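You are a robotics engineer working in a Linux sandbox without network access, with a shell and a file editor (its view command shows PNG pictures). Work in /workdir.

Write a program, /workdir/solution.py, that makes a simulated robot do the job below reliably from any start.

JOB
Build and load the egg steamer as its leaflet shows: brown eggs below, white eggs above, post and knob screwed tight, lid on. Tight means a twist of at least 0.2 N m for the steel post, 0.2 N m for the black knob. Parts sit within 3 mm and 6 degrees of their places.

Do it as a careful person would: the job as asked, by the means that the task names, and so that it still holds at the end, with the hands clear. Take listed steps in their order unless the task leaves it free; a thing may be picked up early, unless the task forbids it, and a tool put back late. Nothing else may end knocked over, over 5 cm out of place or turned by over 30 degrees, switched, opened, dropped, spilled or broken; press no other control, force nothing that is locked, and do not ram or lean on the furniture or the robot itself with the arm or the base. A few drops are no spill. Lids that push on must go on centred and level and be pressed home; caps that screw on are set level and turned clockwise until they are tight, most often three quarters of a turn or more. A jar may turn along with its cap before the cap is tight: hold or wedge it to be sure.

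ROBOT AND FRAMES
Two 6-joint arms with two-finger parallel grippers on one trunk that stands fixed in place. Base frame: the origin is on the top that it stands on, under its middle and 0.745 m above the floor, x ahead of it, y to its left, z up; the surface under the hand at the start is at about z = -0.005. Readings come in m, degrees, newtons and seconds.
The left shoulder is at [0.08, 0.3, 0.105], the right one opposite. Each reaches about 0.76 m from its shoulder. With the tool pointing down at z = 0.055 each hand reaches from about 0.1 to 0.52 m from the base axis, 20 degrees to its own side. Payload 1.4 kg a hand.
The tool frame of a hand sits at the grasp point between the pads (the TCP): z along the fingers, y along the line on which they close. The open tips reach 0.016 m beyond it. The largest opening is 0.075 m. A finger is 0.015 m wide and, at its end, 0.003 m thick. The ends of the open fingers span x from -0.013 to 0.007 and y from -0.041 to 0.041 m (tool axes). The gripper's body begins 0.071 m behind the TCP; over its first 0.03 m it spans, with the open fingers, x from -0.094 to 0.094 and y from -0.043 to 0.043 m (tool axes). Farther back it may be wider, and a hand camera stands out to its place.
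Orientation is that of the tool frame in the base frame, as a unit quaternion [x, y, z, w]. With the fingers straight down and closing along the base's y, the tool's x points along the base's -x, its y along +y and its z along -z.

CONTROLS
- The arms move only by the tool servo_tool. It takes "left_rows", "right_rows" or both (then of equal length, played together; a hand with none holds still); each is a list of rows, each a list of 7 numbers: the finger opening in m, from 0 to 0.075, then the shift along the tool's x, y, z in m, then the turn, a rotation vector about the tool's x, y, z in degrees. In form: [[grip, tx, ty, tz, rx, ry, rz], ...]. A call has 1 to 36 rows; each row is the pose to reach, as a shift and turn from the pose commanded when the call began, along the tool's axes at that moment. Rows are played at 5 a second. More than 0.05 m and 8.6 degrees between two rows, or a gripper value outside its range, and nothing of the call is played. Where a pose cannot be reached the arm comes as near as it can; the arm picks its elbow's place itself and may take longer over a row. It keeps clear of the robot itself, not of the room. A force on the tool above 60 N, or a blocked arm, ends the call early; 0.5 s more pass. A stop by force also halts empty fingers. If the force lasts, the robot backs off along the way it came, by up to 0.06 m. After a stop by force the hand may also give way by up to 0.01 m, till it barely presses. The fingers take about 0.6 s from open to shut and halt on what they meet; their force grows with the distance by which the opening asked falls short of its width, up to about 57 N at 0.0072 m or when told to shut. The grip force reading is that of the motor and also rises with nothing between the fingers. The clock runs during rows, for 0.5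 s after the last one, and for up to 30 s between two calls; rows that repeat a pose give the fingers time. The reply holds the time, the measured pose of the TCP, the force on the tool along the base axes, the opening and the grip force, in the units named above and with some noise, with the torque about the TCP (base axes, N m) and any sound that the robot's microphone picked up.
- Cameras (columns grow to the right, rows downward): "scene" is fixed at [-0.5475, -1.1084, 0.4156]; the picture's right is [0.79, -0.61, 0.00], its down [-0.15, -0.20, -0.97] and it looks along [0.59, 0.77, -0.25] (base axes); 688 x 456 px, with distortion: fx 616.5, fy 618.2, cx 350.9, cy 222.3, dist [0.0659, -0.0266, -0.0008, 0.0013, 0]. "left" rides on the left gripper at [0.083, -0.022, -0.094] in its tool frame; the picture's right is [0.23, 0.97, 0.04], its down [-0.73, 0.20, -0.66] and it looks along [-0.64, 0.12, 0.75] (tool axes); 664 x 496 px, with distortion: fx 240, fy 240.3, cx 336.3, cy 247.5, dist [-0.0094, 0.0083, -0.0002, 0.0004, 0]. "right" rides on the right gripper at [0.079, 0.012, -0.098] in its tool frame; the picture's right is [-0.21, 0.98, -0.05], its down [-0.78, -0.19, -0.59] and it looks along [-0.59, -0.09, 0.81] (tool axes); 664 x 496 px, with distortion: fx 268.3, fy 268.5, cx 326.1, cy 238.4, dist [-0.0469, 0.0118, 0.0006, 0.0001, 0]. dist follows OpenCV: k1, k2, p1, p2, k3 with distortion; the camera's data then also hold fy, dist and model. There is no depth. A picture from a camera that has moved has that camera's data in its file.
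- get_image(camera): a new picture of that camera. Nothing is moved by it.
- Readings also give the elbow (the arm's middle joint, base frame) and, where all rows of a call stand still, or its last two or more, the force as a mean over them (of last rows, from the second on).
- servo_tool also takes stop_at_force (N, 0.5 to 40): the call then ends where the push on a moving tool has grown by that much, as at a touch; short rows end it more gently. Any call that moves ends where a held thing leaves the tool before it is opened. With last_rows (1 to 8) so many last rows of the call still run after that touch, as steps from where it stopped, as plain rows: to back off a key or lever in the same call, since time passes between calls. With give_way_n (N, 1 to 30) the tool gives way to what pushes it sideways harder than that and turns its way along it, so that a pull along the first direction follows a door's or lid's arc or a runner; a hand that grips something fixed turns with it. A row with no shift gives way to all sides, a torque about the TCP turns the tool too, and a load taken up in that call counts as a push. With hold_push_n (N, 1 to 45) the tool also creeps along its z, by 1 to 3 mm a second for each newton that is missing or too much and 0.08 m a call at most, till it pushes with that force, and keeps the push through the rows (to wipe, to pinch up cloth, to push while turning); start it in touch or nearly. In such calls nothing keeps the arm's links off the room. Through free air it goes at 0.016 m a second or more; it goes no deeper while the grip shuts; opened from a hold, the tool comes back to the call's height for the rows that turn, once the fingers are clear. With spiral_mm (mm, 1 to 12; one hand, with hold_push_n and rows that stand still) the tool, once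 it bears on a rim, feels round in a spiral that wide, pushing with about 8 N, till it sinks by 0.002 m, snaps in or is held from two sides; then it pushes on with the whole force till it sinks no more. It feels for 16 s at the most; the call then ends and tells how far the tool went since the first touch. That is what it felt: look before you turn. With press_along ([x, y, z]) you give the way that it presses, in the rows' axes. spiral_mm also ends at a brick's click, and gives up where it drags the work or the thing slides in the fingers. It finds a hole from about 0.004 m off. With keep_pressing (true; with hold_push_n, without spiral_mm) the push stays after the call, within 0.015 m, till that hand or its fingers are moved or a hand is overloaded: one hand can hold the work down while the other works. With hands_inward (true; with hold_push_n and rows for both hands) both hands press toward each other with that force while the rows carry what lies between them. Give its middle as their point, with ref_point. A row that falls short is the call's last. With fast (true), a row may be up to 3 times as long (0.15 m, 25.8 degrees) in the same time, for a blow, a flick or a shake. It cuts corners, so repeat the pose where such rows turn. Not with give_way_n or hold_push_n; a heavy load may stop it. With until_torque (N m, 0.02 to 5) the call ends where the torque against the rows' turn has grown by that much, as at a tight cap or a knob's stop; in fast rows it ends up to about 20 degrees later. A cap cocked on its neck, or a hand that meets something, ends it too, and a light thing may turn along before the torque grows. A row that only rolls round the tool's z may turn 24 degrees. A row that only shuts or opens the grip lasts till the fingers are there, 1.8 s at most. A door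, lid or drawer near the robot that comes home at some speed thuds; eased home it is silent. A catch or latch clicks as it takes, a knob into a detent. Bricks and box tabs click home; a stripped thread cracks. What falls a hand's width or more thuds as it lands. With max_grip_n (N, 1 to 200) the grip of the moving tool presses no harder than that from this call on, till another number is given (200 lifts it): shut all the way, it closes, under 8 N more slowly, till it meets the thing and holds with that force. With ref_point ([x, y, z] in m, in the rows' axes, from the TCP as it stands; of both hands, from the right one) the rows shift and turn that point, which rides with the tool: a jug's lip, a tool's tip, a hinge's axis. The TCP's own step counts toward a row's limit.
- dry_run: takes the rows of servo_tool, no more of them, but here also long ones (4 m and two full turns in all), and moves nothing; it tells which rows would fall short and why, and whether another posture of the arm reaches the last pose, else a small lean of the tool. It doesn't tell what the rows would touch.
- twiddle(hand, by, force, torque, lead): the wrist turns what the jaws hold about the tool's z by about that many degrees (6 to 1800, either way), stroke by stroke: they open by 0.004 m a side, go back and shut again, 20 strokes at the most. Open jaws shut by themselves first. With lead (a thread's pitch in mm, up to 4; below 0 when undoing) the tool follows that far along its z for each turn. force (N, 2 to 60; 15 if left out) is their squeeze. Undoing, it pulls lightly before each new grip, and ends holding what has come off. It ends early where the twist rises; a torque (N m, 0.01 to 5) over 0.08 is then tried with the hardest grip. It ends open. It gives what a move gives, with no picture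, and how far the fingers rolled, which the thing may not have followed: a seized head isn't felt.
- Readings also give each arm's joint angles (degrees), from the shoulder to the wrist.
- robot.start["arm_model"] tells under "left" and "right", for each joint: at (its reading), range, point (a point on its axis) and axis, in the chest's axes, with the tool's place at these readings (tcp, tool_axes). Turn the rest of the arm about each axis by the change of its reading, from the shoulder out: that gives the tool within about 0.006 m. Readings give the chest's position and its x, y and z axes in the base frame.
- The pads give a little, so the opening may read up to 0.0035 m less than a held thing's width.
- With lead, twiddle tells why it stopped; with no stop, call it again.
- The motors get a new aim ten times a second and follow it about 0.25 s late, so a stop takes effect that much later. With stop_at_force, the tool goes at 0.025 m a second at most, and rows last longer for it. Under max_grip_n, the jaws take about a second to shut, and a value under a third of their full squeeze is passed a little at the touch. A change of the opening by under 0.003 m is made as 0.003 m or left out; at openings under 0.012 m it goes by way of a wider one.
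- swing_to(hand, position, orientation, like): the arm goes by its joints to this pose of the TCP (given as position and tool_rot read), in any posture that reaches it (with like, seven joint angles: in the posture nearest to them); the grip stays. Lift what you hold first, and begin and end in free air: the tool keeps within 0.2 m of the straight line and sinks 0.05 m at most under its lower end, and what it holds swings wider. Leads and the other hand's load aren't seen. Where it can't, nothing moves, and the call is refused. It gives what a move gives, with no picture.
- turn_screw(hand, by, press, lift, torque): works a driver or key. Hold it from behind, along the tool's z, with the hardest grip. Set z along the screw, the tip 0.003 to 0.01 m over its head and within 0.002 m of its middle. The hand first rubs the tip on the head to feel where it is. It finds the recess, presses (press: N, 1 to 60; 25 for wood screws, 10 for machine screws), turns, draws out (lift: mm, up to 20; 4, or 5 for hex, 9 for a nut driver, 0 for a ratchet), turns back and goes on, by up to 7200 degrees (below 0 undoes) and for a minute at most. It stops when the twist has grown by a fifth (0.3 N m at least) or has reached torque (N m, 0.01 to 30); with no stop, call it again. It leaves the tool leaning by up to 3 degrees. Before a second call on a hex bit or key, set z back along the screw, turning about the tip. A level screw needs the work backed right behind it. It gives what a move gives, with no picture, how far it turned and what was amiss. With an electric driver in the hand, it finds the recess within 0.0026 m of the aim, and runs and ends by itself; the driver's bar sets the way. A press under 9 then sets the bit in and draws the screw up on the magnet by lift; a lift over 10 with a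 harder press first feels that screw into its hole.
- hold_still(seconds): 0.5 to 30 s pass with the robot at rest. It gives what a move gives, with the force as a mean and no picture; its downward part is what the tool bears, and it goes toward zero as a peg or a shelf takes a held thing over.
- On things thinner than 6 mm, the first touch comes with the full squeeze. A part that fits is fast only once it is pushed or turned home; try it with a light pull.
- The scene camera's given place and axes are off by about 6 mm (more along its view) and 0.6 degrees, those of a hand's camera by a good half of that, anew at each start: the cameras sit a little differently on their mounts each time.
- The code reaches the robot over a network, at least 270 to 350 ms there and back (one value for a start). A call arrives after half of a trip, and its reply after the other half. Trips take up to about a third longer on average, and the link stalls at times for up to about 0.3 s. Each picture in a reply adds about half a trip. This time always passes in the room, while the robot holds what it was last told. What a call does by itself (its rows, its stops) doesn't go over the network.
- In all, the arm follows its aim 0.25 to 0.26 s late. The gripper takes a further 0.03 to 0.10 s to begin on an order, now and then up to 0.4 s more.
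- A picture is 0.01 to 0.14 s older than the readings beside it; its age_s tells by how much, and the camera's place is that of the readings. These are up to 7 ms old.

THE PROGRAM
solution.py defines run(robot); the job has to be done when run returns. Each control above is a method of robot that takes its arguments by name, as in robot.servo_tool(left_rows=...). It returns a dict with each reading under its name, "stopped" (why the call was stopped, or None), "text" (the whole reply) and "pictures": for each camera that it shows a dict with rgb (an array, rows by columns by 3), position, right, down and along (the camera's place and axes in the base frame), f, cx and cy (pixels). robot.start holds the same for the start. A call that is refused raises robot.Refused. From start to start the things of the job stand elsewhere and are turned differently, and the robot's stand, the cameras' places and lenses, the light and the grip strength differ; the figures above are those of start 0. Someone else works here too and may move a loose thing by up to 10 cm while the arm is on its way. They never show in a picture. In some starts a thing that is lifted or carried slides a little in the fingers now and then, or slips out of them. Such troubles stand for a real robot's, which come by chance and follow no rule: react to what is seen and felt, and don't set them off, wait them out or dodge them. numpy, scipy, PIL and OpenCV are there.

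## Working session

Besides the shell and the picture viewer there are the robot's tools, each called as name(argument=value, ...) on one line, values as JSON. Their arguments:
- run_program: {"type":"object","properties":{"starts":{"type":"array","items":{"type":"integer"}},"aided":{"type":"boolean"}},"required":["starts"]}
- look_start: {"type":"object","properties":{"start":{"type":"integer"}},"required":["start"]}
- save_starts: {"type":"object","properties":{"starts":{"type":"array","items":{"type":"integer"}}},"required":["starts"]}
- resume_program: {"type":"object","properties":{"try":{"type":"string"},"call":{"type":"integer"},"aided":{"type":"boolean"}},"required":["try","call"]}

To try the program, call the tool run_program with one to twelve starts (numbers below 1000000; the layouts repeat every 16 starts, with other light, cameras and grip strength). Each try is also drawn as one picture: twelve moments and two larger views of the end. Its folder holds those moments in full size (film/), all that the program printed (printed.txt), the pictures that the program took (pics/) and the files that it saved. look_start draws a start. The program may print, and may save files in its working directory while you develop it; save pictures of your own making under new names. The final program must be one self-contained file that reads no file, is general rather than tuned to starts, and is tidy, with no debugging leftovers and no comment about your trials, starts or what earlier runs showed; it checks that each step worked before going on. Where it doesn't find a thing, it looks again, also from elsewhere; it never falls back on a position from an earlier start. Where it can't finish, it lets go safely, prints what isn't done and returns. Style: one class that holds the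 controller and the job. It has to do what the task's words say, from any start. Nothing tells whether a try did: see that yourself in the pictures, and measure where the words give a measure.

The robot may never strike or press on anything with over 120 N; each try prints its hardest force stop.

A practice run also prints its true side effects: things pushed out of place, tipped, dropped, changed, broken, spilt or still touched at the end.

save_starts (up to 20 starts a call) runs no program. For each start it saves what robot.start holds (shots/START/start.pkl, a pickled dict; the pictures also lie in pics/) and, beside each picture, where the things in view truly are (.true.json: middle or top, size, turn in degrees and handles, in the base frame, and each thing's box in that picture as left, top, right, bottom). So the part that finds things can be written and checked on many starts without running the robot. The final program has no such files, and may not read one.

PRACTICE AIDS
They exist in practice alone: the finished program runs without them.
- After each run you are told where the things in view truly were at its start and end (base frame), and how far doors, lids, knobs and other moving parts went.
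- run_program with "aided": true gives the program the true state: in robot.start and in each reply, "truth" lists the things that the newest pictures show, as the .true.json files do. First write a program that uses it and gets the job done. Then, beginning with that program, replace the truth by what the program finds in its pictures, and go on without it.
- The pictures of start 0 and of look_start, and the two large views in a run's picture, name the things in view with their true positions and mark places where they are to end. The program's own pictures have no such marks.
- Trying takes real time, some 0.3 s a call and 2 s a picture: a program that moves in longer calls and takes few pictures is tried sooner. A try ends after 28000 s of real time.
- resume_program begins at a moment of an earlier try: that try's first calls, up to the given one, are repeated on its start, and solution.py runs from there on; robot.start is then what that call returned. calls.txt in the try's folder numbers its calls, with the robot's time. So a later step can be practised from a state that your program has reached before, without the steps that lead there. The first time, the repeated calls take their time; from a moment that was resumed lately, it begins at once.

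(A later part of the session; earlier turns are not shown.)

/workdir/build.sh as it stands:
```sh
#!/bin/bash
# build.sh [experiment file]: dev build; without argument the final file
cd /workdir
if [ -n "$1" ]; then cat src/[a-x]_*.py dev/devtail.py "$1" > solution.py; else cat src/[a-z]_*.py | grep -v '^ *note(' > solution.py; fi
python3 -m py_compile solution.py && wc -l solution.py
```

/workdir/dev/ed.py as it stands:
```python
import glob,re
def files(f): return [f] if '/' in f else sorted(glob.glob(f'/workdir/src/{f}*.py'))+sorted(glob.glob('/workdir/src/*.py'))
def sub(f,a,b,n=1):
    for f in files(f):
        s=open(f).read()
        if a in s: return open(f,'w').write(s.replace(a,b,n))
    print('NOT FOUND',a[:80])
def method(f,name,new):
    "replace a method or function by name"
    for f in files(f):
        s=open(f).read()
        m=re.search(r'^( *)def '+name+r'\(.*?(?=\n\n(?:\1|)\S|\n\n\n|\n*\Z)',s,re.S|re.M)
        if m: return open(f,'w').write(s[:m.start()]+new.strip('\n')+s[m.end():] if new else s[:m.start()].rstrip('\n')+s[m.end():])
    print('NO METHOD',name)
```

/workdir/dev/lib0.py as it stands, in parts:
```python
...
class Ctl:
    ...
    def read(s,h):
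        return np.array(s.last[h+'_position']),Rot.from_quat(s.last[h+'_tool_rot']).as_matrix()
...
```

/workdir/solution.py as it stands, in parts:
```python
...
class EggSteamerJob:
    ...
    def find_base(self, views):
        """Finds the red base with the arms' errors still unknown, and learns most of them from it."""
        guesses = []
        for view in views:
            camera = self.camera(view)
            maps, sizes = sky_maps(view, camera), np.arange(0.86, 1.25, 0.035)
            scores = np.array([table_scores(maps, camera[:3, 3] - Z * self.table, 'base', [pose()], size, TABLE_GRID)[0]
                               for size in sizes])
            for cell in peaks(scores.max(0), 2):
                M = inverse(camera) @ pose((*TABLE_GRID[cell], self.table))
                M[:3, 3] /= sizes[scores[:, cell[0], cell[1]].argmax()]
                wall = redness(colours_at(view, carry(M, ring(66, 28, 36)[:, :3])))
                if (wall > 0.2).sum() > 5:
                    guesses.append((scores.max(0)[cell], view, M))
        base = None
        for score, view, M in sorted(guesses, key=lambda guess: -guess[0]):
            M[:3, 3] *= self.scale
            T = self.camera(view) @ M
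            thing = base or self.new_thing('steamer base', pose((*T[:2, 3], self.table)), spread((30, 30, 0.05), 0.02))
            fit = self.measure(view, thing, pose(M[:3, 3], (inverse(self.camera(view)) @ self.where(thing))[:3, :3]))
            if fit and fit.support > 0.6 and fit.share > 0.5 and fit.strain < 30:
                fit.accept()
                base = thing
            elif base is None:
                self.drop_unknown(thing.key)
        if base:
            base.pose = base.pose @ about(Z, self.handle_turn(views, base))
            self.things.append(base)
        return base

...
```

resume_program(try="043_start103", call=478, aided=true)

```text
start 103: the program ran to its end; ended at 1379 s after 85 calls; force stops 0; side effects: none; picture: runs/046_start103/film.png
truly, at the start (base frame, m): steamer base middle [0.302, 0.025, 0.026], turned -68.0 degrees; egg rack middle [0.227, -0.244, 0.005], turned -88.0 degrees; glass collar middle [0.478, -0.044, 0.035], turned -73.0 degrees; egg rack middle [0.391, 0.25, 0.005], turned -78.0 degrees; glass lid middle [0.472, -0.238, 0.036], turned 95.0 degrees; brown egg middle [0.169, -0.008, 0.024], turned -80.0 degrees; brown egg middle [0.307, 0.38, 0.024], turned -73.0 degrees; brown egg middle [0.1, 0.001, 0.024], turned -144.0 degrees; white egg middle [0.142, 0.388, 0.024], turned -133.0 degrees; white egg middle [0.488, 0.307, 0.024], turned 115.0 degrees; white egg middle [0.478, 0.07, 0.024], turned 73.0 degrees; steel post middle [0.206, -0.112, 0.007], turned -38.0 degrees; black knob middle [0.377, -0.403, 0.01], turned -154.0 degrees; yellow topping pot middle [0.365, -0.461, 0.023], turned 114.0 degrees; egg holder middle [0.233, 0.236, 0.006], turned 106.0 degrees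; purple topping pot middle [0.492, -0.458, 0.023], turned 151.0 degrees
truly, at the end (base frame, m): steamer base middle [0.305, 0.027, 0.026], turned -74.0 degrees; egg rack middle [0.305, 0.027, 0.102], turned -25.0 degrees; glass collar middle [0.304, 0.027, 0.065], turned -90.0 degrees; egg rack middle [0.305, 0.026, 0.037], turned -134.0 degrees; glass lid middle [0.472, -0.238, 0.036], turned 95.0 degrees; brown egg middle [0.338, 0.035, 0.049], turned -22.0 degrees; brown egg middle [0.296, -0.008, 0.049], turned 175.0 degrees; brown egg middle [0.279, 0.051, 0.049], turned 37.0 degrees; white egg middle [0.142, 0.388, 0.024], turned -133.0 degrees; white egg middle [0.488, 0.307, 0.024], turned 115.0 degrees; white egg middle [0.478, 0.07, 0.024], turned 73.0 degrees; steel post middle [0.305, 0.027, 0.081], turned 40.0 degrees; black knob middle [0.305, 0.027, 0.121], turned 64.0 degrees; red topping pot middle [0.323, -0.541, 0.023], turned 157.0 degrees; egg holder middle [0.233, 0.236, 0.006], turned 106.0 degrees; yellow topping pot middle [0.365, -0.461, 0.023], turned 114.0 degrees
```

```bash
cd /workdir && cat > dev/sp.sh <<'E'
#!/bin/bash
awk '/STEP tightening the knob/{on=1} /STEP finding the upper/{on=0} on' /workdir/runs/$1/notes.txt | grep -E "SPIN|EGGS|ROLL" | awk '{k=$3$4$5; if ($2=="ROLL") printf " r%d:%s", $3,$4; else if ($2!="EGGS") printf " | %s S%d", $1,$3; else if (k!=p) {printf " <%s %s>", $1,k; p=k}} END{print ""}'
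E
chmod +x dev/sp.sh; dev/sp.sh 046_start103; awk '$1>=268 && $1<=296' runs/043_start103/notes.txt | grep -vE "sight|path" | cut -c1-190
```

```text
 <482 [0,1,0]> | 492 S115 r120:0.04 | 500 S120 | 503 S120 | 506 S120 | 509 S120 | 513 S120 | 516 S120 | 519 S120 | 522 S120 | 525 S120 | 528 S120 | 531 S120 | 534 S120 | 537 S120 | 540 S120 | 543 S120 <546 [3,1,0]> | 547 S49 r54:0.14 r59:0.18 r64:0.25 r69:0.28 r74:0.34 r79:0.33
268 glide [-0.86  2.26  0.04] dq [ 0.   -0.26  0.38  0.14 -0.41 -0.13] F [-0.6, -0.5, 1.6]
269 approach [ 0.91 -0.3   0.71] dq [ 0.03 -0.35  0.35 -0.53 -0.1  -0.21] sag [-0.01  0.    0.15 -0.38 -0.22 -0.07] F [-0.3, 1.4, 0.2]
270 look left [True, True, True]
270   est brown egg [339.79  36.73  56.36] z0 56.4 tilt 0.5 true ([340.0, 36.0, 56.0], 0, -17.0, [30.0, 82.0])
270   est steamer base [303.76  26.72  17.74] z0 -1.7 tilt 0.0 true ([304.0, 26.0, 26.0], 0, -74.0, [-2.0, 54.0])
270   est egg rack [303.96  26.31  35.04] z0 30.2 tilt 0.1 true ([304.0, 25.0, 37.0], 0, -134.0, [29.0, 44.0])
271 approach [ 0.05 -0.93  2.08] dq [-0.1   0.16 -0.72  0.62 -0.02  0.02] sag [-0.04  0.3  -0.15  0.07 -0.14  0.1 ] F [0.8, 0.0, 0.5]
272 approach [-0.5  -0.09 -2.19] dq [ 0.    0.28  0.11 -0.12  0.18  0.12] sag [ 0.04  0.16  0.46 -0.46 -0.12  0.08] F [-0.5, 3.0, -0.1]
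273 approach [-0.13  1.38  1.26] dq [ 0.1  -0.42  0.34 -0.06 -0.12 -0.08] sag [ 0.04 -0.07  0.37 -0.36 -0.27 -0.02] F [-0.3, -0.4, 0.9]
274 approach [ 0.27 -0.89  0.22] dq [-0.08 -0.04  0.01 -0.21 -0.02  0.04] sag [-0.04  0.28  0.08 -0.3  -0.17  0.05] F [-1.7, 3.1, 0.3]
275 approach [ 0.28 -0.51  0.2 ] dq [ 0.01  0.28 -0.45  0.34  0.08 -0.06] sag [ 0.03  0.32  0.07 -0.13 -0.15  0.02] F [-0.6, 0.7, 1.4]
276 approach [-0.22 -0.05  1.23] dq [ 0.01 -0.39  0.3  -0.25  0.08  0.03] sag [ 0.02  0.09  0.46 -0.41 -0.22  0.07] F [0.3, 1.6, 5.1]
279 glide [-0.93  0.79 -5.77] dq [ 0.03  0.35  0.83 -0.55  0.11  0.04] F [-0.6, 1.0, -1.3]
280 look left [True, True, None]
280   est steamer base [303.73  26.89  17.75] z0 -1.7 tilt 0.0 true ([304.0, 26.0, 26.0], 0, -74.0, [-2.0, 54.0])
280   est egg rack [303.9   26.4   35.08] z0 30.2 tilt 0.1 true ([304.0, 25.0, 37.0], 0, -134.0, [29.0, 44.0])
280   est brown egg [337.93  36.05  49.14] z0 49.1 tilt 0.4 true ([338.0, 35.0, 49.0], 0, -17.0, [23.0, 75.0])
290 rethink steamer base [0.58 0.53]
294 rethink brown egg [ 0.9  -0.14 -0.7  -0.44 -0.4  -0.45 -0.58  0.57 -0.43 -0.54  0.58 -0.39 -0.51 -0.37 -0.6  -0.49 -0.14 -0.6   0.53 -0.31  0.4   0.55 -0.14 -0.59 -0.44]
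294 RECHECK brown egg 0.92 ov 283 ov 294
294 SEAT brown egg True [ 0.23 -1.45  1.24] 0.39
295 SAVED 06_c295_t695.7
295 STEP a brown egg 695.70 07:53:16 MB 319 cpu 96.84
```

```bash
cd /workdir && ./build.sh && cp solution.py dev/final_v2.py && awk 'length>130{print FILENAME": "FNR": "length}' solution.py; grep -n "note\|time\.\|traceback\|pickle\|open(" solution.py | head; cat src/a_geo.py src/c_work.py | grep -v '^ *note('
```

```text
2102 solution.py
1184:        """Comes down on a pose with a run-up of every joint, so that friction holds each back as it did last time."""
"""Builds and loads the egg steamer. Lengths are in mm and angles in radians unless named otherwise."""
import itertools
import re
import zlib
from types import SimpleNamespace

import cv2
import numpy as np
from scipy import ndimage
from scipy.optimize import linear_sum_assignment
from scipy.spatial.transform import Rotation

DEG = np.pi / 180
X, Y, Z = np.eye(3)
SIDE = {'left': 1, 'right': -1}
OTHER = {'left': 'right', 'right': 'left'}


# ---------------------------------------------------------------- poses and arm geometry

def unit(v):
    return v / (np.linalg.norm(v, axis=-1, keepdims=True) + 1e-12)


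def turn(vector):
    return cv2.Rodrigues(np.asarray(vector, float))[0]


def pose(place=(0, 0, 0), axes=np.eye(3)):
    T = np.zeros(np.shape(place)[:-1] + (4, 4))
    T[..., :3, :3], T[..., :3, 3], T[..., 3, 3] = axes, place, 1
    return T


def about(axis, angles):
    """Poses that turn about an axis through the origin."""
    x, y, z = axis
    K, angles = np.array([[0, -z, y, 0], [z, 0, -x, 0], [-y, x, 0, 0], [0] * 4]), np.asarray(angles)[..., None, None]
    return np.eye(4) + np.sin(angles) * K + (1 - np.cos(angles)) * (K @ K)


def inverse(T):
    return np.linalg.inv(T)


def swung(T, place, angles):
    """A pose turned about the plumb line through a place."""
    return pose(place) @ about(Z, angles) @ pose(-place) @ T


def raised(T, heights):
    return pose(np.multiply.outer(heights, Z)) @ T


def twist(v):
    return pose(v[:3], turn(v[3:6]))


def untwist(T):
    return np.r_[T[:3, 3], Rotation.from_matrix(T[:3, :3]).as_rotvec()]


def carry(T, points):
    return points @ np.swapaxes(T[..., :3, :3], -1, -2) + (T[..., None, :3, 3] if points.ndim > 1 else T[..., :3, 3])


def bearing(v):
    return np.arctan2(v[..., 1], v[..., 0])


def level(v):
    """Length of a vector's level part."""
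    return np.hypot(v[..., 0], v[..., 1])


def wrap(angle, period=2 * np.pi):
    return (angle + period / 2) % period - period / 2


def tilt(T):
    return np.arccos(np.clip(T[2, 2], -1, 1))


def apart(A, B):
    return level(A[:3, 3] - B[:3, 3])


SHOULDER = {hand: np.array([60., 300 * side, 105]) for hand, side in SIDE.items()}
LINKS = SHOULDER_LINK, UPPER_ARM, FOREARM, WRIST_LINK = 20, 264, 252.2, 74
ELBOW_BEND = 13.77 * DEG
WRIST_TO_TOOL = np.array([44, 0, 166.3])
JOINT_LOW = np.array([-147.8, -87.8, 20, -87.8, -87.8, -117.8]) * DEG
JOINT_HIGH = np.array([147.8, 117.8, 175, 87.8, 87.8, 117.8]) * DEG
FINGERS_DOWN = pose(axes=np.diag([-1., 1, -1]))


def arm_points(hand, q):
    """Shoulder, elbow and the two wrist joints."""
    slopes = np.cumsum(q[..., :4] * [0, 1, 1, 1], -1) + [np.pi / 2, 0, -ELBOW_BEND, 0]
    out, up = np.cumsum(LINKS * np.sin(slopes), -1), np.cumsum(LINKS * np.cos(slopes), -1)
    return SHOULDER[hand] + np.stack([out * np.cos(q[..., :1]), out * np.sin(q[..., :1]), up], -1)


def tool_at(hand, q):
    wrist = about(Z, q[..., 0]) @ about(Y, q[..., 1:4].sum(-1)) @ about(X, q[..., 4]) @ about(Z, q[..., 5])
    return pose(arm_points(hand, q)[..., 3, :] + carry(wrist, WRIST_TO_TOOL), wrist[..., :3, :3])


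def joints_for(hand, T):
    """Elbow-up joint angles for a tool pose; beyond the reach the elbow comes out straight."""
    wrist = carry(T, -WRIST_TO_TOOL) - SHOULDER[hand]
    M = about(Z, -bearing(wrist)) @ T
    slope = np.arctan2(M[..., 0, 2], M[..., 2, 2]) % (2 * np.pi)
    out, up = level(wrist) - SHOULDER_LINK - WRIST_LINK * np.sin(slope), wrist[..., 2] - WRIST_LINK * np.cos(slope)
    bend = np.arccos(np.clip((out ** 2 + up ** 2 - UPPER_ARM ** 2 - FOREARM ** 2) / (2 * UPPER_ARM * FOREARM), -1, 1))
    lift = np.arctan2(out, up) - np.arctan2(FOREARM * np.sin(bend), UPPER_ARM + FOREARM * np.cos(bend))
    return np.stack([bearing(wrist), lift, bend + ELBOW_BEND, slope - lift - bend - ELBOW_BEND,
                     -np.arcsin(np.clip(M[..., 1, 2], -1, 1)), np.arctan2(M[..., 1, 0], M[..., 1, 1])], -1)


def leeway(q):
    """Degrees left to the nearest joint limit."""
    return np.minimum(q - JOINT_LOW, JOINT_HIGH - q).min(-1) / DEG


def posture(hand, inward, reach, height, yaw, lean):
    """Joint angles from polar figures about the shoulder, with the angles in degrees."""
    way, place = -SIDE[hand] * DEG, np.stack([reach, 0 * reach, height], -1)
    return joints_for(hand, pose(SHOULDER[hand] * [1, 1, 0]) @ about(Z, inward * way) @ pose(place)
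                      @ about(Z, yaw * way) @ about(Y, -lean * DEG) @ FINGERS_DOWN)


# ---------------------------------------------------------------- how the arms move and the parts are held

DRAG = np.array([0.25, 0.5, 0.4, 0.3, 0.3, 0.3]) * DEG
RUN_UP = np.array([1.1, -1.8, -1.5, 0, 0, 1.3]) * DEG
STIFFNESS = np.array([80, 80, 80, 10, 10, 10]) * 1000
YAWS = np.arange(0, 360, 12) * DEG
LEANS = np.array([-125, -110, -90, -70, -60, -50, -42, -34, -25, -16, -8,
                  0, 8, 16, 24, 32, 40, 46, 52, 58, 64, 75, 90, 110]) * DEG
PARKED = (-60, 150, 240, 0, 26)
SURVEY = [(0, 300, 220, 0, 22, 0), (40, 260, 220, 0, 22, 0), (50, 220, 160, 20, 2, 75), (55, 200, 160, 90, 0, 75),
          (-25, 230, 160, 85, 0, 75), (0, 220, 135, 0, -6, 0), (40, 230, 160, -85, 0, 75), (-25, 220, 170, -85, 10, 75),
          (-25, 250, 200, -25, 20, 0)]
SEARCH_SPOTS = [(x, y, 0) for x in (560, 120, 340) for y in (-440, -150, 150, 440)] + [(-40, -430, 0), (-40, 430, 0)]
MOST_LEAN = 72 * DEG
HEADROOM = 65
TIGHT = 0.2
ATTEMPTS = 7


def hold(points, depth, width, spare, force, weight, hover, entry, leeway=2.2):
    """Points of a part that may go between the pads and how far beyond the TCP, the jaws' figures, the part's
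    rough weight in newtons, and how high the hand hovers over a grasp and the part over its seat."""
    return SimpleNamespace(points=np.array(points, float), depth=depth, width=width, spare=spare, force=force,
                           weight=weight, hover=hover, entry=entry, leeway=leeway)


HOLDS = {
    'rack': hold([(0, 0, 11.5)], 8.5, 20, 23, 30, 0.35, 25, 36),
    'post': hold([(0, 0, 38)], 10, 17, 22, 45, 0.65, 45, 22),
    'knob': hold([(0, 0, 11)], 8.5, 22.6, 22, 30, 0.1, 30, 22),
    'collar': hold([(0, 65.2, 62), (0, -65.2, 62)], 8.5, 2.8, 24, 45, 1.5, 32, 108),
    'lid': hold([(0, 0, 70.5)], 8.5, 26.2, 22, 45, 1.25, 25, 58),
    'egg': hold([(0, 0, -2)], 5, 41.6, 17, 18, 0.5, 48, 24),
    'egg any way round': hold([(0, 0, 0)], 7, 48, 24, 18, 0.5, 48, 24, 9),
}
SEAT_HEIGHTS = {'lower rack': 32.9, 'post': 47.5, 'collar': 31.8, 'upper rack': 100, 'knob': 115, 'lid': 68.6, 'egg': 19.8}
STUD, SKIRT = 9.5, 7
```

```bash
cd /workdir && cat src/d_state.py | grep -v '^ *note('; python3 - <<'E'
import ast,re
src=open('/workdir/solution.py').read();t=ast.parse(src)
names=[n.name for n in ast.walk(t) if isinstance(n,(ast.FunctionDef,ast.ClassDef))]
for n in t.body:
    if isinstance(n,ast.Assign):
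        for x in n.targets: names+=[y.id for y in ast.walk(x) if isinstance(y,ast.Name)]
    if isinstance(n,(ast.Import,ast.ImportFrom)): names+=[a.asname or a.name for a in n.names]
print('unused:',[n for n in names if len(re.findall(r'\b'+n+r'\b',src))<2])
import builtins
defined=set(names)|set(dir(builtins))
for f in ast.walk(t):
    if isinstance(f,ast.FunctionDef):
        loc={a.arg for g in ast.walk(f) if isinstance(g,ast.arguments) for a in g.args+g.kwonlyargs+[x for x in (g.vararg,g.kwarg) if x]}|{n.id for n in ast.walk(f) if isinstance(n,ast.Name) and isinstance(n.ctx,ast.Store)}
        used={n.id for n in ast.walk(f) if isinstance(n,ast.Name) and isinstance(n.ctx,ast.Load)}
        if used-loc-defined: print('free',f.name,used-loc-defined)
        if loc-used-{'self','_'}: print('unused local',f.name,loc-used-{'self','_'})
print([n.name for n in t.body if isinstance(n,ast.ClassDef)])
E
```

```text
# ---------------------------------------------------------------- the controller and the job

def spread(shift, degrees):
    """Covariance of a pose from its standard deviations."""
    return np.diag(np.r_[np.ones(3) * shift, np.ones(3) * degrees * DEG] ** 2)


def flex(hand, q):
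    """How far the joints give under the hand's weight without their motors noticing."""
    levers = carry(tool_at(hand, q), np.array([-30, 0, -90]))[..., None, :] - arm_points(hand, q)
    out, aside, _ = np.moveaxis(levers @ about(Z, q[..., 0])[..., :3, :3], (-1, -2), (0, 1))
    return np.stack([0 * out[0], 1.05 * out[0], -0.3 * out[1], 2.45 * out[2],
                     -3 * aside[3] * np.cos(q[..., 1:4].sum(-1)), 0 * out[0]], -1) * DEG / 500


def jacobian(hand, q):
    """Shift and turn of the tool, in the base's axes, for each joint."""
    T = tool_at(hand, q)
    return np.kron(np.eye(2), T[:3, :3]) @ np.array([untwist(inverse(T) @ tool_at(hand, q + step)) * 1e6
                                                     for step in np.eye(6) * 1e-6]).T


def cut_short(reply):
    """Why a call ended before its last row, if it did."""
    return reply['stopped'] or next((reply[key] for key in reply if 'out of reach' in key), None)


def arm_doubt(hand):
    """Covariance of the stand's pose and the joints' zeros, which together leave the tool about right at home."""
    mix = np.eye(12)
    mix[:3, 6:] = -jacobian(hand, HOME)[:3]
    return mix @ np.diag(np.r_[2, 2, 2, np.array([0.4, 0.4, 0.2, 0.6, 0.3, 0.3, 2.8, 2.2, 2.6]) * DEG] ** 2) @ mix.T


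HOME = np.array([0, 25, 75, 80, 0, 0]) * DEG
SWAY = np.array([0.14, 0.09, 0.07, 0.12, 0.1, 0.1]) * DEG
KEPT_VIEWS = 20
REACHES = (12, 8, 8, 5, 5, 3, 3, 2, 1.5, 1.5)


class EggSteamerJob:
    """Keeps one Kalman estimate of the arms' errors and the parts' poses, and works from it."""

    def __init__(self, robot):
        self.robot = robot
        self.reading, self.q, self.opening = {}, {}, {}
        self.take_reading(robot.start)
        self.value, self.covariance = {}, np.zeros((0, 0))
        self.add_unknown('table', [-5.], [[5. ** 2]])
        self.add_unknown('scale', [1.04], [[0.06 ** 2]])
        self.mount, self.sways, self.serial = {}, {}, itertools.count()
        self.casts = dict.fromkeys(SIDE, np.ones(3))
        self.first_views = {hand: make_view(hand, robot.start['pictures'][hand]) for hand in SIDE}
        for hand in SIDE:
            self.mount[hand] = inverse(tool_at(hand, self.q[hand])) @ self.first_views[hand].given
            self.add_unknown((hand, 'mount'), np.zeros(6), spread((2.2, 2.2, 5), 0.35))
            self.add_unknown((hand, 'arm'), np.r_[-1, 0, -2.8, 0, -0.9 * DEG, np.zeros(7)], arm_doubt(hand))
            self.sways[hand] = [(next(self.serial), self.q[hand])]
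            self.add_unknown(self.sways[hand][0][0], np.zeros(6), np.diag(SWAY ** 2))
        self.things, self.base, self.errand, self.latest, self.search_spots = [], None, None, None, SEARCH_SPOTS
        self.start_motion()

    def take_reading(self, reply):
        self.reading = reply
        for hand, side in SIDE.items():
            a = reply[hand + '_joint angles']
            axes = tool_at(hand, np.array([-side * a[0], a[1], a[3], a[4], side * (90 - a[5]), -side * a[6]]) * DEG)[:3, :3]
            self.q[hand] = joints_for(hand, pose(np.multiply(reply[hand + '_position'], 1000), axes))
            self.opening[hand] = 1000 * reply[hand + '_gripper_width']

    # ------------------------------------------------------------ the estimate

    @property
    def scale(self):
        return self.value['scale'][0]

    @property
    def table(self):
        return self.value['table'][0]

    def slots(self, *names):
        ends = dict(zip(self.value, np.cumsum([len(v) for v in self.value.values()])))
        return np.concatenate([np.arange(ends[name] - len(self.value[name]), ends[name]) for name in names])

    def drop_unknown(self, name):
        if name in self.value:
            gone = self.slots(name)
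            self.covariance = np.delete(np.delete(self.covariance, gone, 0), gone, 1)
            del self.value[name]

    def add_unknown(self, name, value, covariance):
        self.drop_unknown(name)
        self.value[name] = np.array(value, float)
        self.covariance = np.pad(self.covariance, (0, len(value)))
        self.loosen(name, covariance)

    def loosen(self, name, covariance):
        self.covariance[np.ix_(self.slots(name), self.slots(name))] += covariance

    def snapshot(self):
        return {name: value.copy() for name, value in self.value.items()}, self.covariance.copy()

    def kept_sway(self, hand, q):
        """The share of the joints' latest play and flex that still holds in another posture."""
        way = np.linalg.norm(q - self.sways[hand][-1][1], axis=-1, keepdims=True)
        return np.exp(-way / (25 * DEG))

    def renew_sway(self, hand):
        old, new, kept = self.sways[hand][-1][0], next(self.serial), self.kept_sway(hand, self.q[hand])
        if kept > 0.99:
            return
        self.add_unknown(new, kept * self.value[old], np.zeros((6, 6)))
        self.covariance[self.slots(new)] = kept * self.covariance[self.slots(old)]
        self.covariance[:, self.slots(new)] = kept * self.covariance[:, self.slots(old)]
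        self.loosen(new, (1 - kept ** 2) * np.diag(SWAY ** 2))
        self.loosen((hand, 'arm'), (1 - kept) * np.diag(np.r_[[0.1] * 3, [0.015 * DEG] * 9] ** 2))
        self.sways[hand].append((new, self.q[hand]))
        if len(self.sways[hand]) > KEPT_VIEWS:
            self.drop_unknown(self.sways[hand].pop(0)[0])

    def tool(self, hand, q=None, sway=None):
        """Where the tool truly is at these joint readings."""
        q = self.q[hand] if q is None else q
        if sway is None:
            sway = self.kept_sway(hand, q) * self.value[self.sways[hand][-1][0]]
        return self.stand(hand) @ tool_at(hand, q + self.value[hand, 'arm'][6:] + sway + flex(hand, q))

    def stand(self, hand):
        return pose(SHOULDER[hand]) @ twist(self.value[hand, 'arm']) @ pose(-SHOULDER[hand])

    def joints(self, hand, T):
        """The joint readings at which the tool truly is at this pose."""
        q = joints_for(hand, inverse(self.stand(hand)) @ T) - self.value[hand, 'arm'][6:]
        q -= flex(hand, q)
        return q - self.kept_sway(hand, q) * self.value[self.sways[hand][-1][0]]

    def camera(self, view):
        return self.tool(view.camera, view.q, self.value[view.sway]) @ self.lens_mount(view.camera)

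    def lens_mount(self, hand):
        return self.mount[hand] @ twist(self.value[hand, 'mount'])

    def frame(self, bearer):
        if bearer == 'table':
            return pose(Z * self.table)
        return self.tool(bearer) if isinstance(bearer, str) else self.where(bearer)

    def where(self, thing):
        change = self.value[thing.key]
        return self.frame(thing.bearer) @ pose(thing.pose[:3, 3] + change[:3], turn(change[3:]) @ thing.pose[:3, :3])

    def put(self, thing, bearer, T, covariance, pivot=None):
        """Notes that a thing is at pose T and goes with the table, a hand or another thing."""
        thing.bearer, thing.pose = bearer, inverse(self.frame(bearer)) @ T
        lever = np.eye(6)
        if pivot is not None:
            lever[:3, 3:] = np.cross(np.eye(3), thing.pose[:3, 3] - pivot).T
        self.add_unknown(thing.key, np.zeros(6), lever @ covariance @ lever.T)

    def unknowns_of(self, bearer):
        if bearer == 'table':
            return ['table']
        if isinstance(bearer, str):
            return [(bearer, 'arm'), self.sways[bearer][-1][0]]
        return [bearer.key] + self.unknowns_of(bearer.bearer)

    def linearise(self, model, names):
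        """A model's pose and scale, and their slopes by the whole estimate."""
        M, scale = model()
        back, slopes = inverse(M), np.zeros((7, len(self.covariance)))
        for name in set(names):
            for i, slot in enumerate(self.slots(name)):
                self.value[name][i] += 1e-5
                moved, grown = model()
                self.value[name][i] -= 1e-5
                D = back @ moved
                slopes[:, slot] = np.array([*D[:3, 3], D[2, 1], D[0, 2], D[1, 0], grown - scale]) * 1e5
        return M, scale, slopes

    def learn(self, model, names, fit, floor):
        """Iterated Kalman step with an outline fit; the floor is what the fit itself may be off by."""
        values, vectors = np.linalg.eigh(fit.information)
        root = (vectors * np.sqrt(np.maximum(values, 1e-9))).T
        wanted, noise = np.linalg.solve(root.T, fit.pull), np.eye(7) + root @ floor @ root.T
        start = np.concatenate(list(self.value.values()))
        change, cuts = np.zeros(len(start)), np.cumsum([len(v) for v in self.value.values()])[:-1]
        for _ in range(3):
            M, scale, slopes = self.linearise(model, names)
            H = root @ slopes
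            miss = wanted - root @ np.r_[untwist(inverse(fit.pose) @ M), scale - fit.scale] + H @ change
            gain = np.linalg.solve(H @ self.covariance @ H.T + noise, H @ self.covariance).T
            step, change = gain @ miss - change, gain @ miss
            self.value = dict(zip(self.value, np.split(start + change, cuts)))
            if np.abs(slopes @ step)[3:6].max() < 0.5 * DEG:
                break
        self.covariance -= gain @ (H @ self.covariance)
        self.covariance = (self.covariance + self.covariance.T) / 2

    # ------------------------------------------------------------ seeing

    def view(self, hand):
        view = make_view(hand, self.robot.get_image(camera=hand)['pictures'][hand])
        for arm in SIDE:
            self.renew_sway(arm)
        view.q, view.sway, view.opening = self.q[hand], self.sways[hand][-1][0], self.opening[hand]
        view.free, view.cast = gripper_mask(view, self.lens_mount(hand), view.opening), self.casts[hand]
        return view

    def sight_fingers(self, views):
        """Finds how a camera sits on its hand from the fingers in pictures that share one opening."""
        hand, lines = views[0].camera, finger_outline(views[0].camera, views[0].opening)
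        view = make_view(hand, dict(views[0].picture, rgb=np.mean([v.picture['rgb'] for v in views], 0)))

        def model():
            return inverse(self.lens_mount(hand)), 1.0

        floor = np.diag(np.r_[[0.15] * 3, [0.1 * DEG] * 3, 1e-4] ** 2)
        M, scale, slopes = self.linearise(model, [(hand, 'mount')])
        fit = fit_outline(view, M, scale, lambda N, _: lines[in_picture(view, project(view, carry(N, lines[:, :3])))],
                          slopes @ self.covariance @ slopes.T + floor, (24, 16, 12, 8, 5, 3, 2, 1.5))
        if fit and fit.support > 0.5:
            self.learn(model, [(hand, 'mount')], fit, floor)

    def visible_lines(self, view, thing):
        """A function that gives the thing's unhidden outline for a pose in the camera's frame."""
        camera, here = self.camera(view), self.where(thing)
        sight = unit(here[:3, 3] - camera[:3, 3])
        screens = [(pose(-shoulder) @ camera, [(0, 40, -105, 45)]) for shoulder in SHOULDER.values()
                   if rod_gap(shoulder, camera[:3, 3], here[:3, 3], 190) < 0]
        for other in self.things:
            there = self.where(other)
            if other is not thing and np.linalg.norm(np.cross(there[:3, 3] - camera[:3, 3], sight)) < 190:
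                screens.append((inverse(there) @ camera, SHAPES[other.kind]['solids']))

        def visible(M, scale):
            lines = outline(thing.kind, inverse(M)[:3, 3] / scale)
            points = carry(M, lines[:, :3] * scale)
            shown = in_picture(view, project(view, points)) & (points[:, 2] > 20)
            for into, solids in screens:
                shown &= ~hidden(carry(into, points) / scale, into[:3, 3] / scale, solids, -1)
            visible.share = shown.mean()
            return lines[shown]

        return visible

    def measure(self, view, thing, start=None, widely=False):
        """Fits a thing's outline in a picture, near where it is thought to be."""
        def model():
            return inverse(self.camera(view)) @ self.where(thing), self.scale

        names = ['scale', (view.camera, 'arm'), (view.camera, 'mount'), view.sway] + self.unknowns_of(thing)
        visible = self.visible_lines(view, thing)
        lines = visible(*model())
        if len(lines) < 12:
            return None
        M, scale, slopes = self.linearise(model, names)
        blur = np.linalg.norm(M[:3, 3]) / view.focus[0]
        size = np.linalg.norm(np.ptp(lines[:, :3], axis=0)) / 2
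        floor = np.diag(np.r_[[0.3 * blur] * 3, [0.4 * blur / size] * 3, 0.4 * blur / size] ** 2)
        prior = slopes @ self.covariance @ slopes.T + floor
        rows = edge_gaps(view, M, scale, lines, 1)[2]
        doubt = 2.5 * np.sqrt(((rows @ prior) * rows).sum(1).max())
        starts = [(start, doubt + 3 if start is None else 6)]
        if thing.kind == 'post' and doubt * blur > 2:
            across = unit(np.cross(inverse(M)[:3, 3], Z))
            starts += [(M @ pose(across * shift), 4) for shift in (-6, -3, 0, 3, 6)]
        if widely:
            variances, ways = np.linalg.eigh(prior[:3, :3])
            starts += [(M @ pose(ways[:, 1:] @ (np.sqrt(variances[1:]) * spot)), 10)
                       for radius in (0.8, 1.8) for spot in ring(radius, 0, 8)[:, :2]]
        fits = [fit_outline(view, M, scale, visible, prior, [r for r in REACHES if r < widest], start)
                for start, widest in starts]
        fit = max(filter(None, fits), key=lambda fit: fit.support - 0.01 * fit.strain, default=None)
        if fit:
            fit.share, fit.blur = visible.share, blur
            fit.accept = lambda: self.learn(model, names, fit, floor)
        return fit
unused: ['__init__']
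unused local find_base {'score'}
free attempt {'trouble'}
free model {'self', 'hand'}
free visible {'thing', 'screens'}
free model {'self', 'thing'}
free pose_at {'self', 'spots', 'layers', 'rests'}
free path {'start', 'goal'}
free rate {'self', 'hand', 'load', 'others'}
['EggSteamerJob']
```

```bash
cd /workdir && PYTHONPATH=dev python3 - <<'E'
from ed import *
sub('f',"so that friction holds each back as it did last time.","so that friction always holds each back the same way.")
sub('e',"for score, view, M in sorted(guesses","for _, view, M in sorted(guesses")
E
./build.sh && cp solution.py dev/final_v2.py
```

```text
2102 solution.py
```

run_program(starts=[300,301,302,303,304,305])

```text
start 300: the program ran to its end; ended at 2371 s after 1056 calls; force stops 0; side effects: none; picture: runs/047_start300/film.png
truly, at the start (base frame, m): steamer base middle [0.196, -0.355, 0.026], turned -108.0 degrees; egg rack middle [0.09, -0.556, 0.005], turned -178.0 degrees; glass collar middle [0.347, -0.504, 0.035], turned -180.0 degrees; egg rack middle [0.437, -0.03, 0.005], turned -16.0 degrees; glass lid middle [0.381, -0.225, 0.036], turned 8.0 degrees; brown egg middle [0.407, 0.121, 0.024], turned -22.0 degrees; brown egg middle [0.024, -0.12, 0.024], turned -112.0 degrees; brown egg middle [0.147, -0.099, 0.024], turned -179.0 degrees; white egg middle [0.099, 0.02, 0.024], turned 22.0 degrees; white egg middle [0.194, 0.226, 0.024], turned 116.0 degrees; white egg middle [0.202, -0.217, 0.024], turned -21.0 degrees; steel post middle [0.232, -0.521, 0.007], turned -107.0 degrees; black knob middle [0.196, -0.606, 0.01], turned -40.0 degrees; egg steamer leaflet middle [0.609, -0.298, 0.134], turned -96.0 degrees; egg holder middle [0.266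, 0.029, 0.005], turned -95.0 degrees
truly, at the end (base frame, m): steamer base middle [0.197, -0.353, 0.026], turned 176.0 degrees; egg rack middle [0.197, -0.353, 0.037], turned 115.0 degrees; glass collar middle [0.197, -0.354, 0.066], turned -160.0 degrees; egg rack middle [0.197, -0.353, 0.103], turned -126.0 degrees; glass lid middle [0.197, -0.354, 0.135], turned 1.0 degrees; brown egg middle [0.194, -0.389, 0.049], turned 81.0 degrees; brown egg middle [0.167, -0.333, 0.049], turned 159.0 degrees; brown egg middle [0.229, -0.338, 0.049], turned 152.0 degrees; white egg middle [0.23, -0.338, 0.115], turned 54.0 degrees; white egg middle [0.168, -0.332, 0.115], turned 5.0 degrees; white egg middle [0.193, -0.389, 0.115], turned -88.0 degrees; steel post middle [0.197, -0.353, 0.082], turned 122.0 degrees; black knob middle [0.197, -0.353, 0.123], turned 154.0 degrees; yellow topping pot middle [0.103, -0.704, 0.022], turned 41.0 degrees; purple topping pot middle [0.222, -0.709, 0.022], turned 31.0 degrees; red topping pot middle [0.086, -0.771, 0.022], turned 51.0 degrees
Trouble: the right hand was stopped: stopped in row 2 (right hand): the held thing left the tool; the commanded pose is now the measured one
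The steamer is built and loaded.

start 301: the program ran to its end; ended at 1602 s after 714 calls; force stops 0; side effects: none; picture: runs/047_start301/film.png
truly, at the start (base frame, m): steamer base middle [0.256, -0.231, 0.021], turned -103.0 degrees; egg rack middle [0.173, -0.417, 0.0], turned 74.0 degrees; glass collar middle [0.416, -0.274, 0.03], turned 91.0 degrees; egg rack middle [0.449, 0.054, 0.0], turned 130.0 degrees; glass lid middle [0.392, -0.461, 0.031], turned 128.0 degrees; brown egg middle [0.069, -0.122, 0.019], turned 179.0 degrees; brown egg middle [0.098, 0.159, 0.019], turned 131.0 degrees; brown egg middle [0.134, -0.156, 0.019], turned -70.0 degrees; white egg middle [0.223, 0.164, 0.019], turned -157.0 degrees; white egg middle [0.087, 0.043, 0.019], turned -33.0 degrees; white egg middle [0.436, -0.129, 0.019], turned -86.0 degrees; steel post middle [0.399, -0.574, 0.001], turned 22.0 degrees; black knob middle [0.13, -0.588, 0.004], turned -60.0 degrees; egg steamer leaflet middle [0.62, -0.294, 0.13], turned -96.0 degrees; egg holder middle [0.263, 0.014, 0.0], turned -88.0 degrees
truly, at the end (base frame, m): steamer base middle [0.257, -0.231, 0.021], turned -103.0 degrees; egg rack middle [0.257, -0.231, 0.032], turned 77.0 degrees; glass collar middle [0.256, -0.231, 0.061], turned 106.0 degrees; egg rack middle [0.257, -0.232, 0.098], turned 77.0 degrees; glass lid middle [0.256, -0.231, 0.131], turned -159.0 degrees; brown egg middle [0.292, -0.239, 0.044], turned -111.0 degrees; white egg middle [0.232, -0.258, 0.11], turned -172.0 degrees; white egg middle [0.246, -0.197, 0.11], turned 34.0 degrees; white egg middle [0.292, -0.24, 0.11], turned -94.0 degrees; black knob middle [0.257, -0.231, 0.118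], turned 169.0 degrees; yellow topping pot middle [0.106, -0.674, 0.017], turned 38.0 degrees; purple topping pot middle [0.223, -0.737, 0.017], turned 103.0 degrees; red topping pot middle [0.181, -0.799, 0.017], turned 48.0 degrees
The steamer is built and loaded.

start 302: the program ran to its end; ended at 1989 s after 837 calls; force stops 0; side effects: none; picture: runs/047_start302/film.png
truly, at the start (base frame, m): steamer base middle [0.259, 0.195, 0.031], turned 175.0 degrees; egg rack middle [0.299, -0.008, 0.008], turned 2.0 degrees; glass collar middle [0.494, 0.124, 0.041], turned -22.0 degrees; egg rack middle [0.659, 0.42, 0.008], turned -38.0 degrees; glass lid middle [0.457, -0.11, 0.042], turned 63.0 degrees; brown egg middle [0.505, 0.562, 0.029], turned 174.0 degrees; brown egg middle [0.239, 0.493, 0.029], turned 178.0 degrees; brown egg middle [0.342, 0.364, 0.036], turned -104.0 degrees; white egg middle [0.558, 0.284, 0.029], turned 9.0 degrees; white egg middle [0.239, 0.41, 0.029], turned -6.0 degrees; white egg middle [0.49, 0.339, 0.029], turned 15.0 degrees; steel post middle [0.169, -0.011, 0.01], turned 170.0 degrees; black knob middle [0.132, -0.186, 0.013], turned -38.0 degrees; purple topping pot middle [0.298, -0.303, 0.024], turned 26.0 degrees; bamboo turntable middle [0.411, -0.457, 0.016], turned -117.0 degrees; yellow topping pot middle [0.195, -0.217, 0.024], turned 47.0 degrees
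truly, at the end (base frame, m): steamer base middle [0.271, 0.181, 0.031], turned 20.0 degrees; egg rack middle [0.272, 0.18, 0.043], turned -159.0 degrees; glass collar middle [0.272, 0.181, 0.075], turned -49.0 degrees; egg rack middle [0.272, 0.18, 0.117], turned -162.0 degrees; glass lid middle [0.271, 0.182, 0.153], turned 79.0 degrees; white egg middle [0.245, 0.15, 0.13], turned 11.0 degrees; white egg middle [0.31, 0.172, 0.13], turned -81.0 degrees; white egg middle [0.259, 0.218, 0.13], turned -10.0 degrees; black knob middle [0.271, 0.181, 0.139], turned -172.0 degrees; green topping pot middle [0.138, -0.493, 0.024], turned 111.0 degrees; blue topping pot middle [0.23, -0.462, 0.024], turned 80.0 degrees; red topping pot middle [0.17, -0.342, 0.024], turned 68.0 degrees; carousel base middle [0.197, -0.576, 0.035], turned -102.0 degrees; purple topping pot middle [0.298, -0.303, 0.024], turned 26.0 degrees; yellow topping pot middle [0.195, -0.217, 0.024], turned 47.0 degrees; egg holder middle [0.395, 0.427, 0.008], turned -104.0 degrees
The steamer is built and loaded.

start 303: the program ran to its end; ended at 1905 s after 936 calls; force stops 0; side effects: none; picture: runs/047_start303/film.png
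truly, at the start (base frame, m): steamer base middle [0.302, 0.018, 0.022], turned -100.0 degrees; egg rack middle [0.21, -0.15, 0.0], turned -5.0 degrees; glass collar middle [0.434, -0.16, 0.032], turned -174.0 degrees; egg rack middle [0.517, 0.375, 0.0], turned 160.0 degrees; glass lid middle [0.464, 0.033, 0.033], turned 87.0 degrees; brown egg middle [0.145, 0.119, 0.02], turned -137.0 degrees; brown egg middle [0.121, 0.221, 0.02], turned 169.0 degrees; brown egg middle [0.026, 0.174, 0.02], turned 146.0 degrees; white egg middle [0.431, 0.191, 0.02], turned 167.0 degrees; white egg middle [0.166, 0.025, 0.02], turned 148.0 degrees; white egg middle [0.151, 0.343, 0.02], turned 96.0 degrees; steel post middle [0.31, -0.323, 0.002], turned 135.0 degrees; black knob middle [0.191, -0.244, 0.005], turned 131.0 degrees; egg holder middle [0.289, 0.293, 0.0], turned -96.0 degrees; purple topping pot middle [0.324, -0.494, 0.017], turned 75.0 degrees; yellow topping pot middle [0.192, -0.396, 0.017], turned 124.0 degrees
truly, at the end (base frame, m): steamer base middle [0.303, 0.017, 0.022], turned -100.0 degrees; egg rack middle [0.303, 0.018, 0.104], turned 77.0 degrees; glass collar middle [0.303, 0.017, 0.065], turned -145.0 degrees; egg rack middle [0.303, 0.017, 0.034], turned 81.0 degrees; glass lid middle [0.303, 0.016, 0.139], turned 91.0 degrees; brown egg middle [0.279, -0.013, 0.047], turned 145.0 degrees; white egg middle [0.341, 0.009, 0.117], turned 171.0 degrees; white egg middle [0.277, -0.01, 0.117], turned 69.0 degrees; white egg middle [0.292, 0.055, 0.117], turned 107.0 degrees; black knob middle [0.303, 0.017, 0.125], turned 22.0 degrees; yellow topping pot middle [0.192, -0.396, 0.017], turned 124.0 degrees; red topping pot middle [0.216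, -0.517, 0.017], turned 86.0 degrees; green topping pot middle [0.214, -0.619, 0.017], turned 59.0 degrees; blue topping pot middle [0.281, -0.573, 0.017], turned 64.0 degrees; purple topping pot middle [0.324, -0.494, 0.017], turned 75.0 degrees; egg holder middle [0.289, 0.293, 0.0], turned -96.0 degrees
The steamer is built and loaded.

start 304: the program ran to its end; ended at 1595 s after 701 calls; force stops 0; side effects: none; picture: runs/047_start304/film.png
truly, at the start (base frame, m): steamer base middle [0.257, -0.12, 0.024], turned -97.0 degrees; egg rack middle [-0.031, -0.42, 0.003], turned 178.0 degrees; glass collar middle [0.385, -0.366, 0.033], turned 71.0 degrees; egg rack middle [0.489, 0.176, 0.003], turned 0.0 degrees; glass lid middle [0.412, -0.139, 0.034], turned -102.0 degrees; brown egg middle [0.289, 0.192, 0.029], turned -137.0 degrees; brown egg middle [0.132, -0.06, 0.022], turned -162.0 degrees; brown egg middle [0.354, 0.253, 0.022], turned 16.0 degrees; white egg middle [0.43, 0.058, 0.022], turned -68.0 degrees; white egg middle [0.135, 0.083, 0.022], turned 117.0 degrees; white egg middle [0.476, -0.052, 0.022], turned 20.0 degrees; steel post middle [0.336, -0.491, 0.005], turned 71.0 degrees; black knob middle [0.251, -0.423, 0.008], turned -108.0 degrees; egg holder middle [0.309, 0.12, 0.004], turned -102.0 degrees; egg steamer leaflet middle [0.637, -0.219, 0.126], turned -102.0 degrees; yellow topping pot middle [0.16, -0.565, 0.02], turned 71.0 degrees
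truly, at the end (base frame, m): steamer base middle [0.257, -0.121, 0.024], turned -97.0 degrees; egg rack middle [0.257, -0.121, 0.035], turned 23.0 degrees; glass collar middle [0.257, -0.12, 0.064], turned 124.0 degrees; egg rack middle [0.257, -0.121, 0.102], turned -102.0 degrees; glass lid middle [0.257, -0.121, 0.134], turned -113.0 degrees; brown egg middle [0.279, -0.092, 0.048], turned 74.0 degrees; brown egg middle [0.221, -0.117, 0.048], turned 82.0 degrees; white egg middle [0.222, -0.113, 0.114], turned -51.0 degrees; white egg middle [0.281, -0.093, 0.114], turned 75.0 degrees; white egg middle [0.269, -0.155, 0.114], turned 16.0 degrees; black knob middle [0.257, -0.121, 0.122], turned 8.0 degrees; yellow topping pot middle [0.16, -0.565, 0.02], turned 71.0 degrees; red topping pot middle [0.076, -0.626, 0.02], turned 129.0 degrees; purple topping pot middle [0.15, -0.635, 0.02], turned 113.0 degrees; green topping pot middle [0.041, -0.716, 0.02], turned 125.0 degrees; bamboo turntable middle [0.316, -0.667, 0.012], turned -140.0 degrees
The steamer is built and loaded.

start 305: the program ran to its end; ended at 1682 s after 724 calls; force stops 0; side effects: none; picture: runs/047_start305/film.png
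truly, at the start (base frame, m): steamer base middle [0.244, -0.176, 0.028], turned 5.0 degrees; egg rack middle [0.298, -0.374, 0.004], turned -89.0 degrees; glass collar middle [0.492, -0.154, 0.038], turned 82.0 degrees; egg rack middle [0.454, 0.02, 0.004], turned -90.0 degrees; glass lid middle [0.473, -0.389, 0.039], turned 89.0 degrees; brown egg middle [0.104, 0.091, 0.026], turned -149.0 degrees; brown egg middle [0.131, -0.06, 0.026], turned 70.0 degrees; brown egg middle [0.158, 0.013, 0.026], turned 176.0 degrees; white egg middle [0.488, 0.156, 0.026], turned 115.0 degrees; white egg middle [0.373, 0.252, 0.026], turned 48.0 degrees; white egg middle [0.181, 0.118, 0.026], turned -113.0 degrees; steel post middle [0.241, -0.527, 0.006], turned 135.0 degrees; black knob middle [0.39, -0.527, 0.01], turned 54.0 degrees; egg holder middle [0.292, 0.077, 0.005], turned -88.0 degrees; egg steamer leaflet middle [0.685, -0.158, 0.126], turned -88.0 degrees; purple topping pot middle [0.341, -0.643, 0.021], turned 118.0 degrees
truly, at the end (base frame, m): steamer base middle [0.247, -0.176, 0.028], turned 5.0 degrees; egg rack middle [0.246, -0.176, 0.04], turned 5.0 degrees; glass collar middle [0.247, -0.176, 0.073], turned 73.0 degrees; egg rack middle [0.247, -0.177, 0.114], turned -120.0 degrees; glass lid middle [0.247, -0.176, 0.15], turned 143.0 degrees; brown egg middle [0.279, -0.153, 0.054], turned 159.0 degrees; brown egg middle [0.21, -0.159, 0.054], turned 136.0 degrees; brown egg middle [0.25, -0.217, 0.054], turned 46.0 degrees; white egg middle [0.212, -0.157, 0.128], turned 77.0 degrees; white egg middle [0.248, -0.217, 0.128], turned 11.0 degrees; white egg middle [0.282, -0.157, 0.128], turned -117.0 degrees; steel post middle [0.247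, -0.176, 0.091], turned 117.0 degrees; black knob middle [0.247, -0.176, 0.136], turned 143.0 degrees; yellow topping pot middle [0.231, -0.613, 0.021], turned 81.0 degrees; purple topping pot middle [0.341, -0.643, 0.021], turned 118.0 degrees; red topping pot middle [0.261, -0.753, 0.021], turned 121.0 degrees
Trouble: the right hand was stopped: stopped in row 4 (right hand): the held thing left the tool; the commanded pose is now the measured one
The steamer is built and loaded.
```

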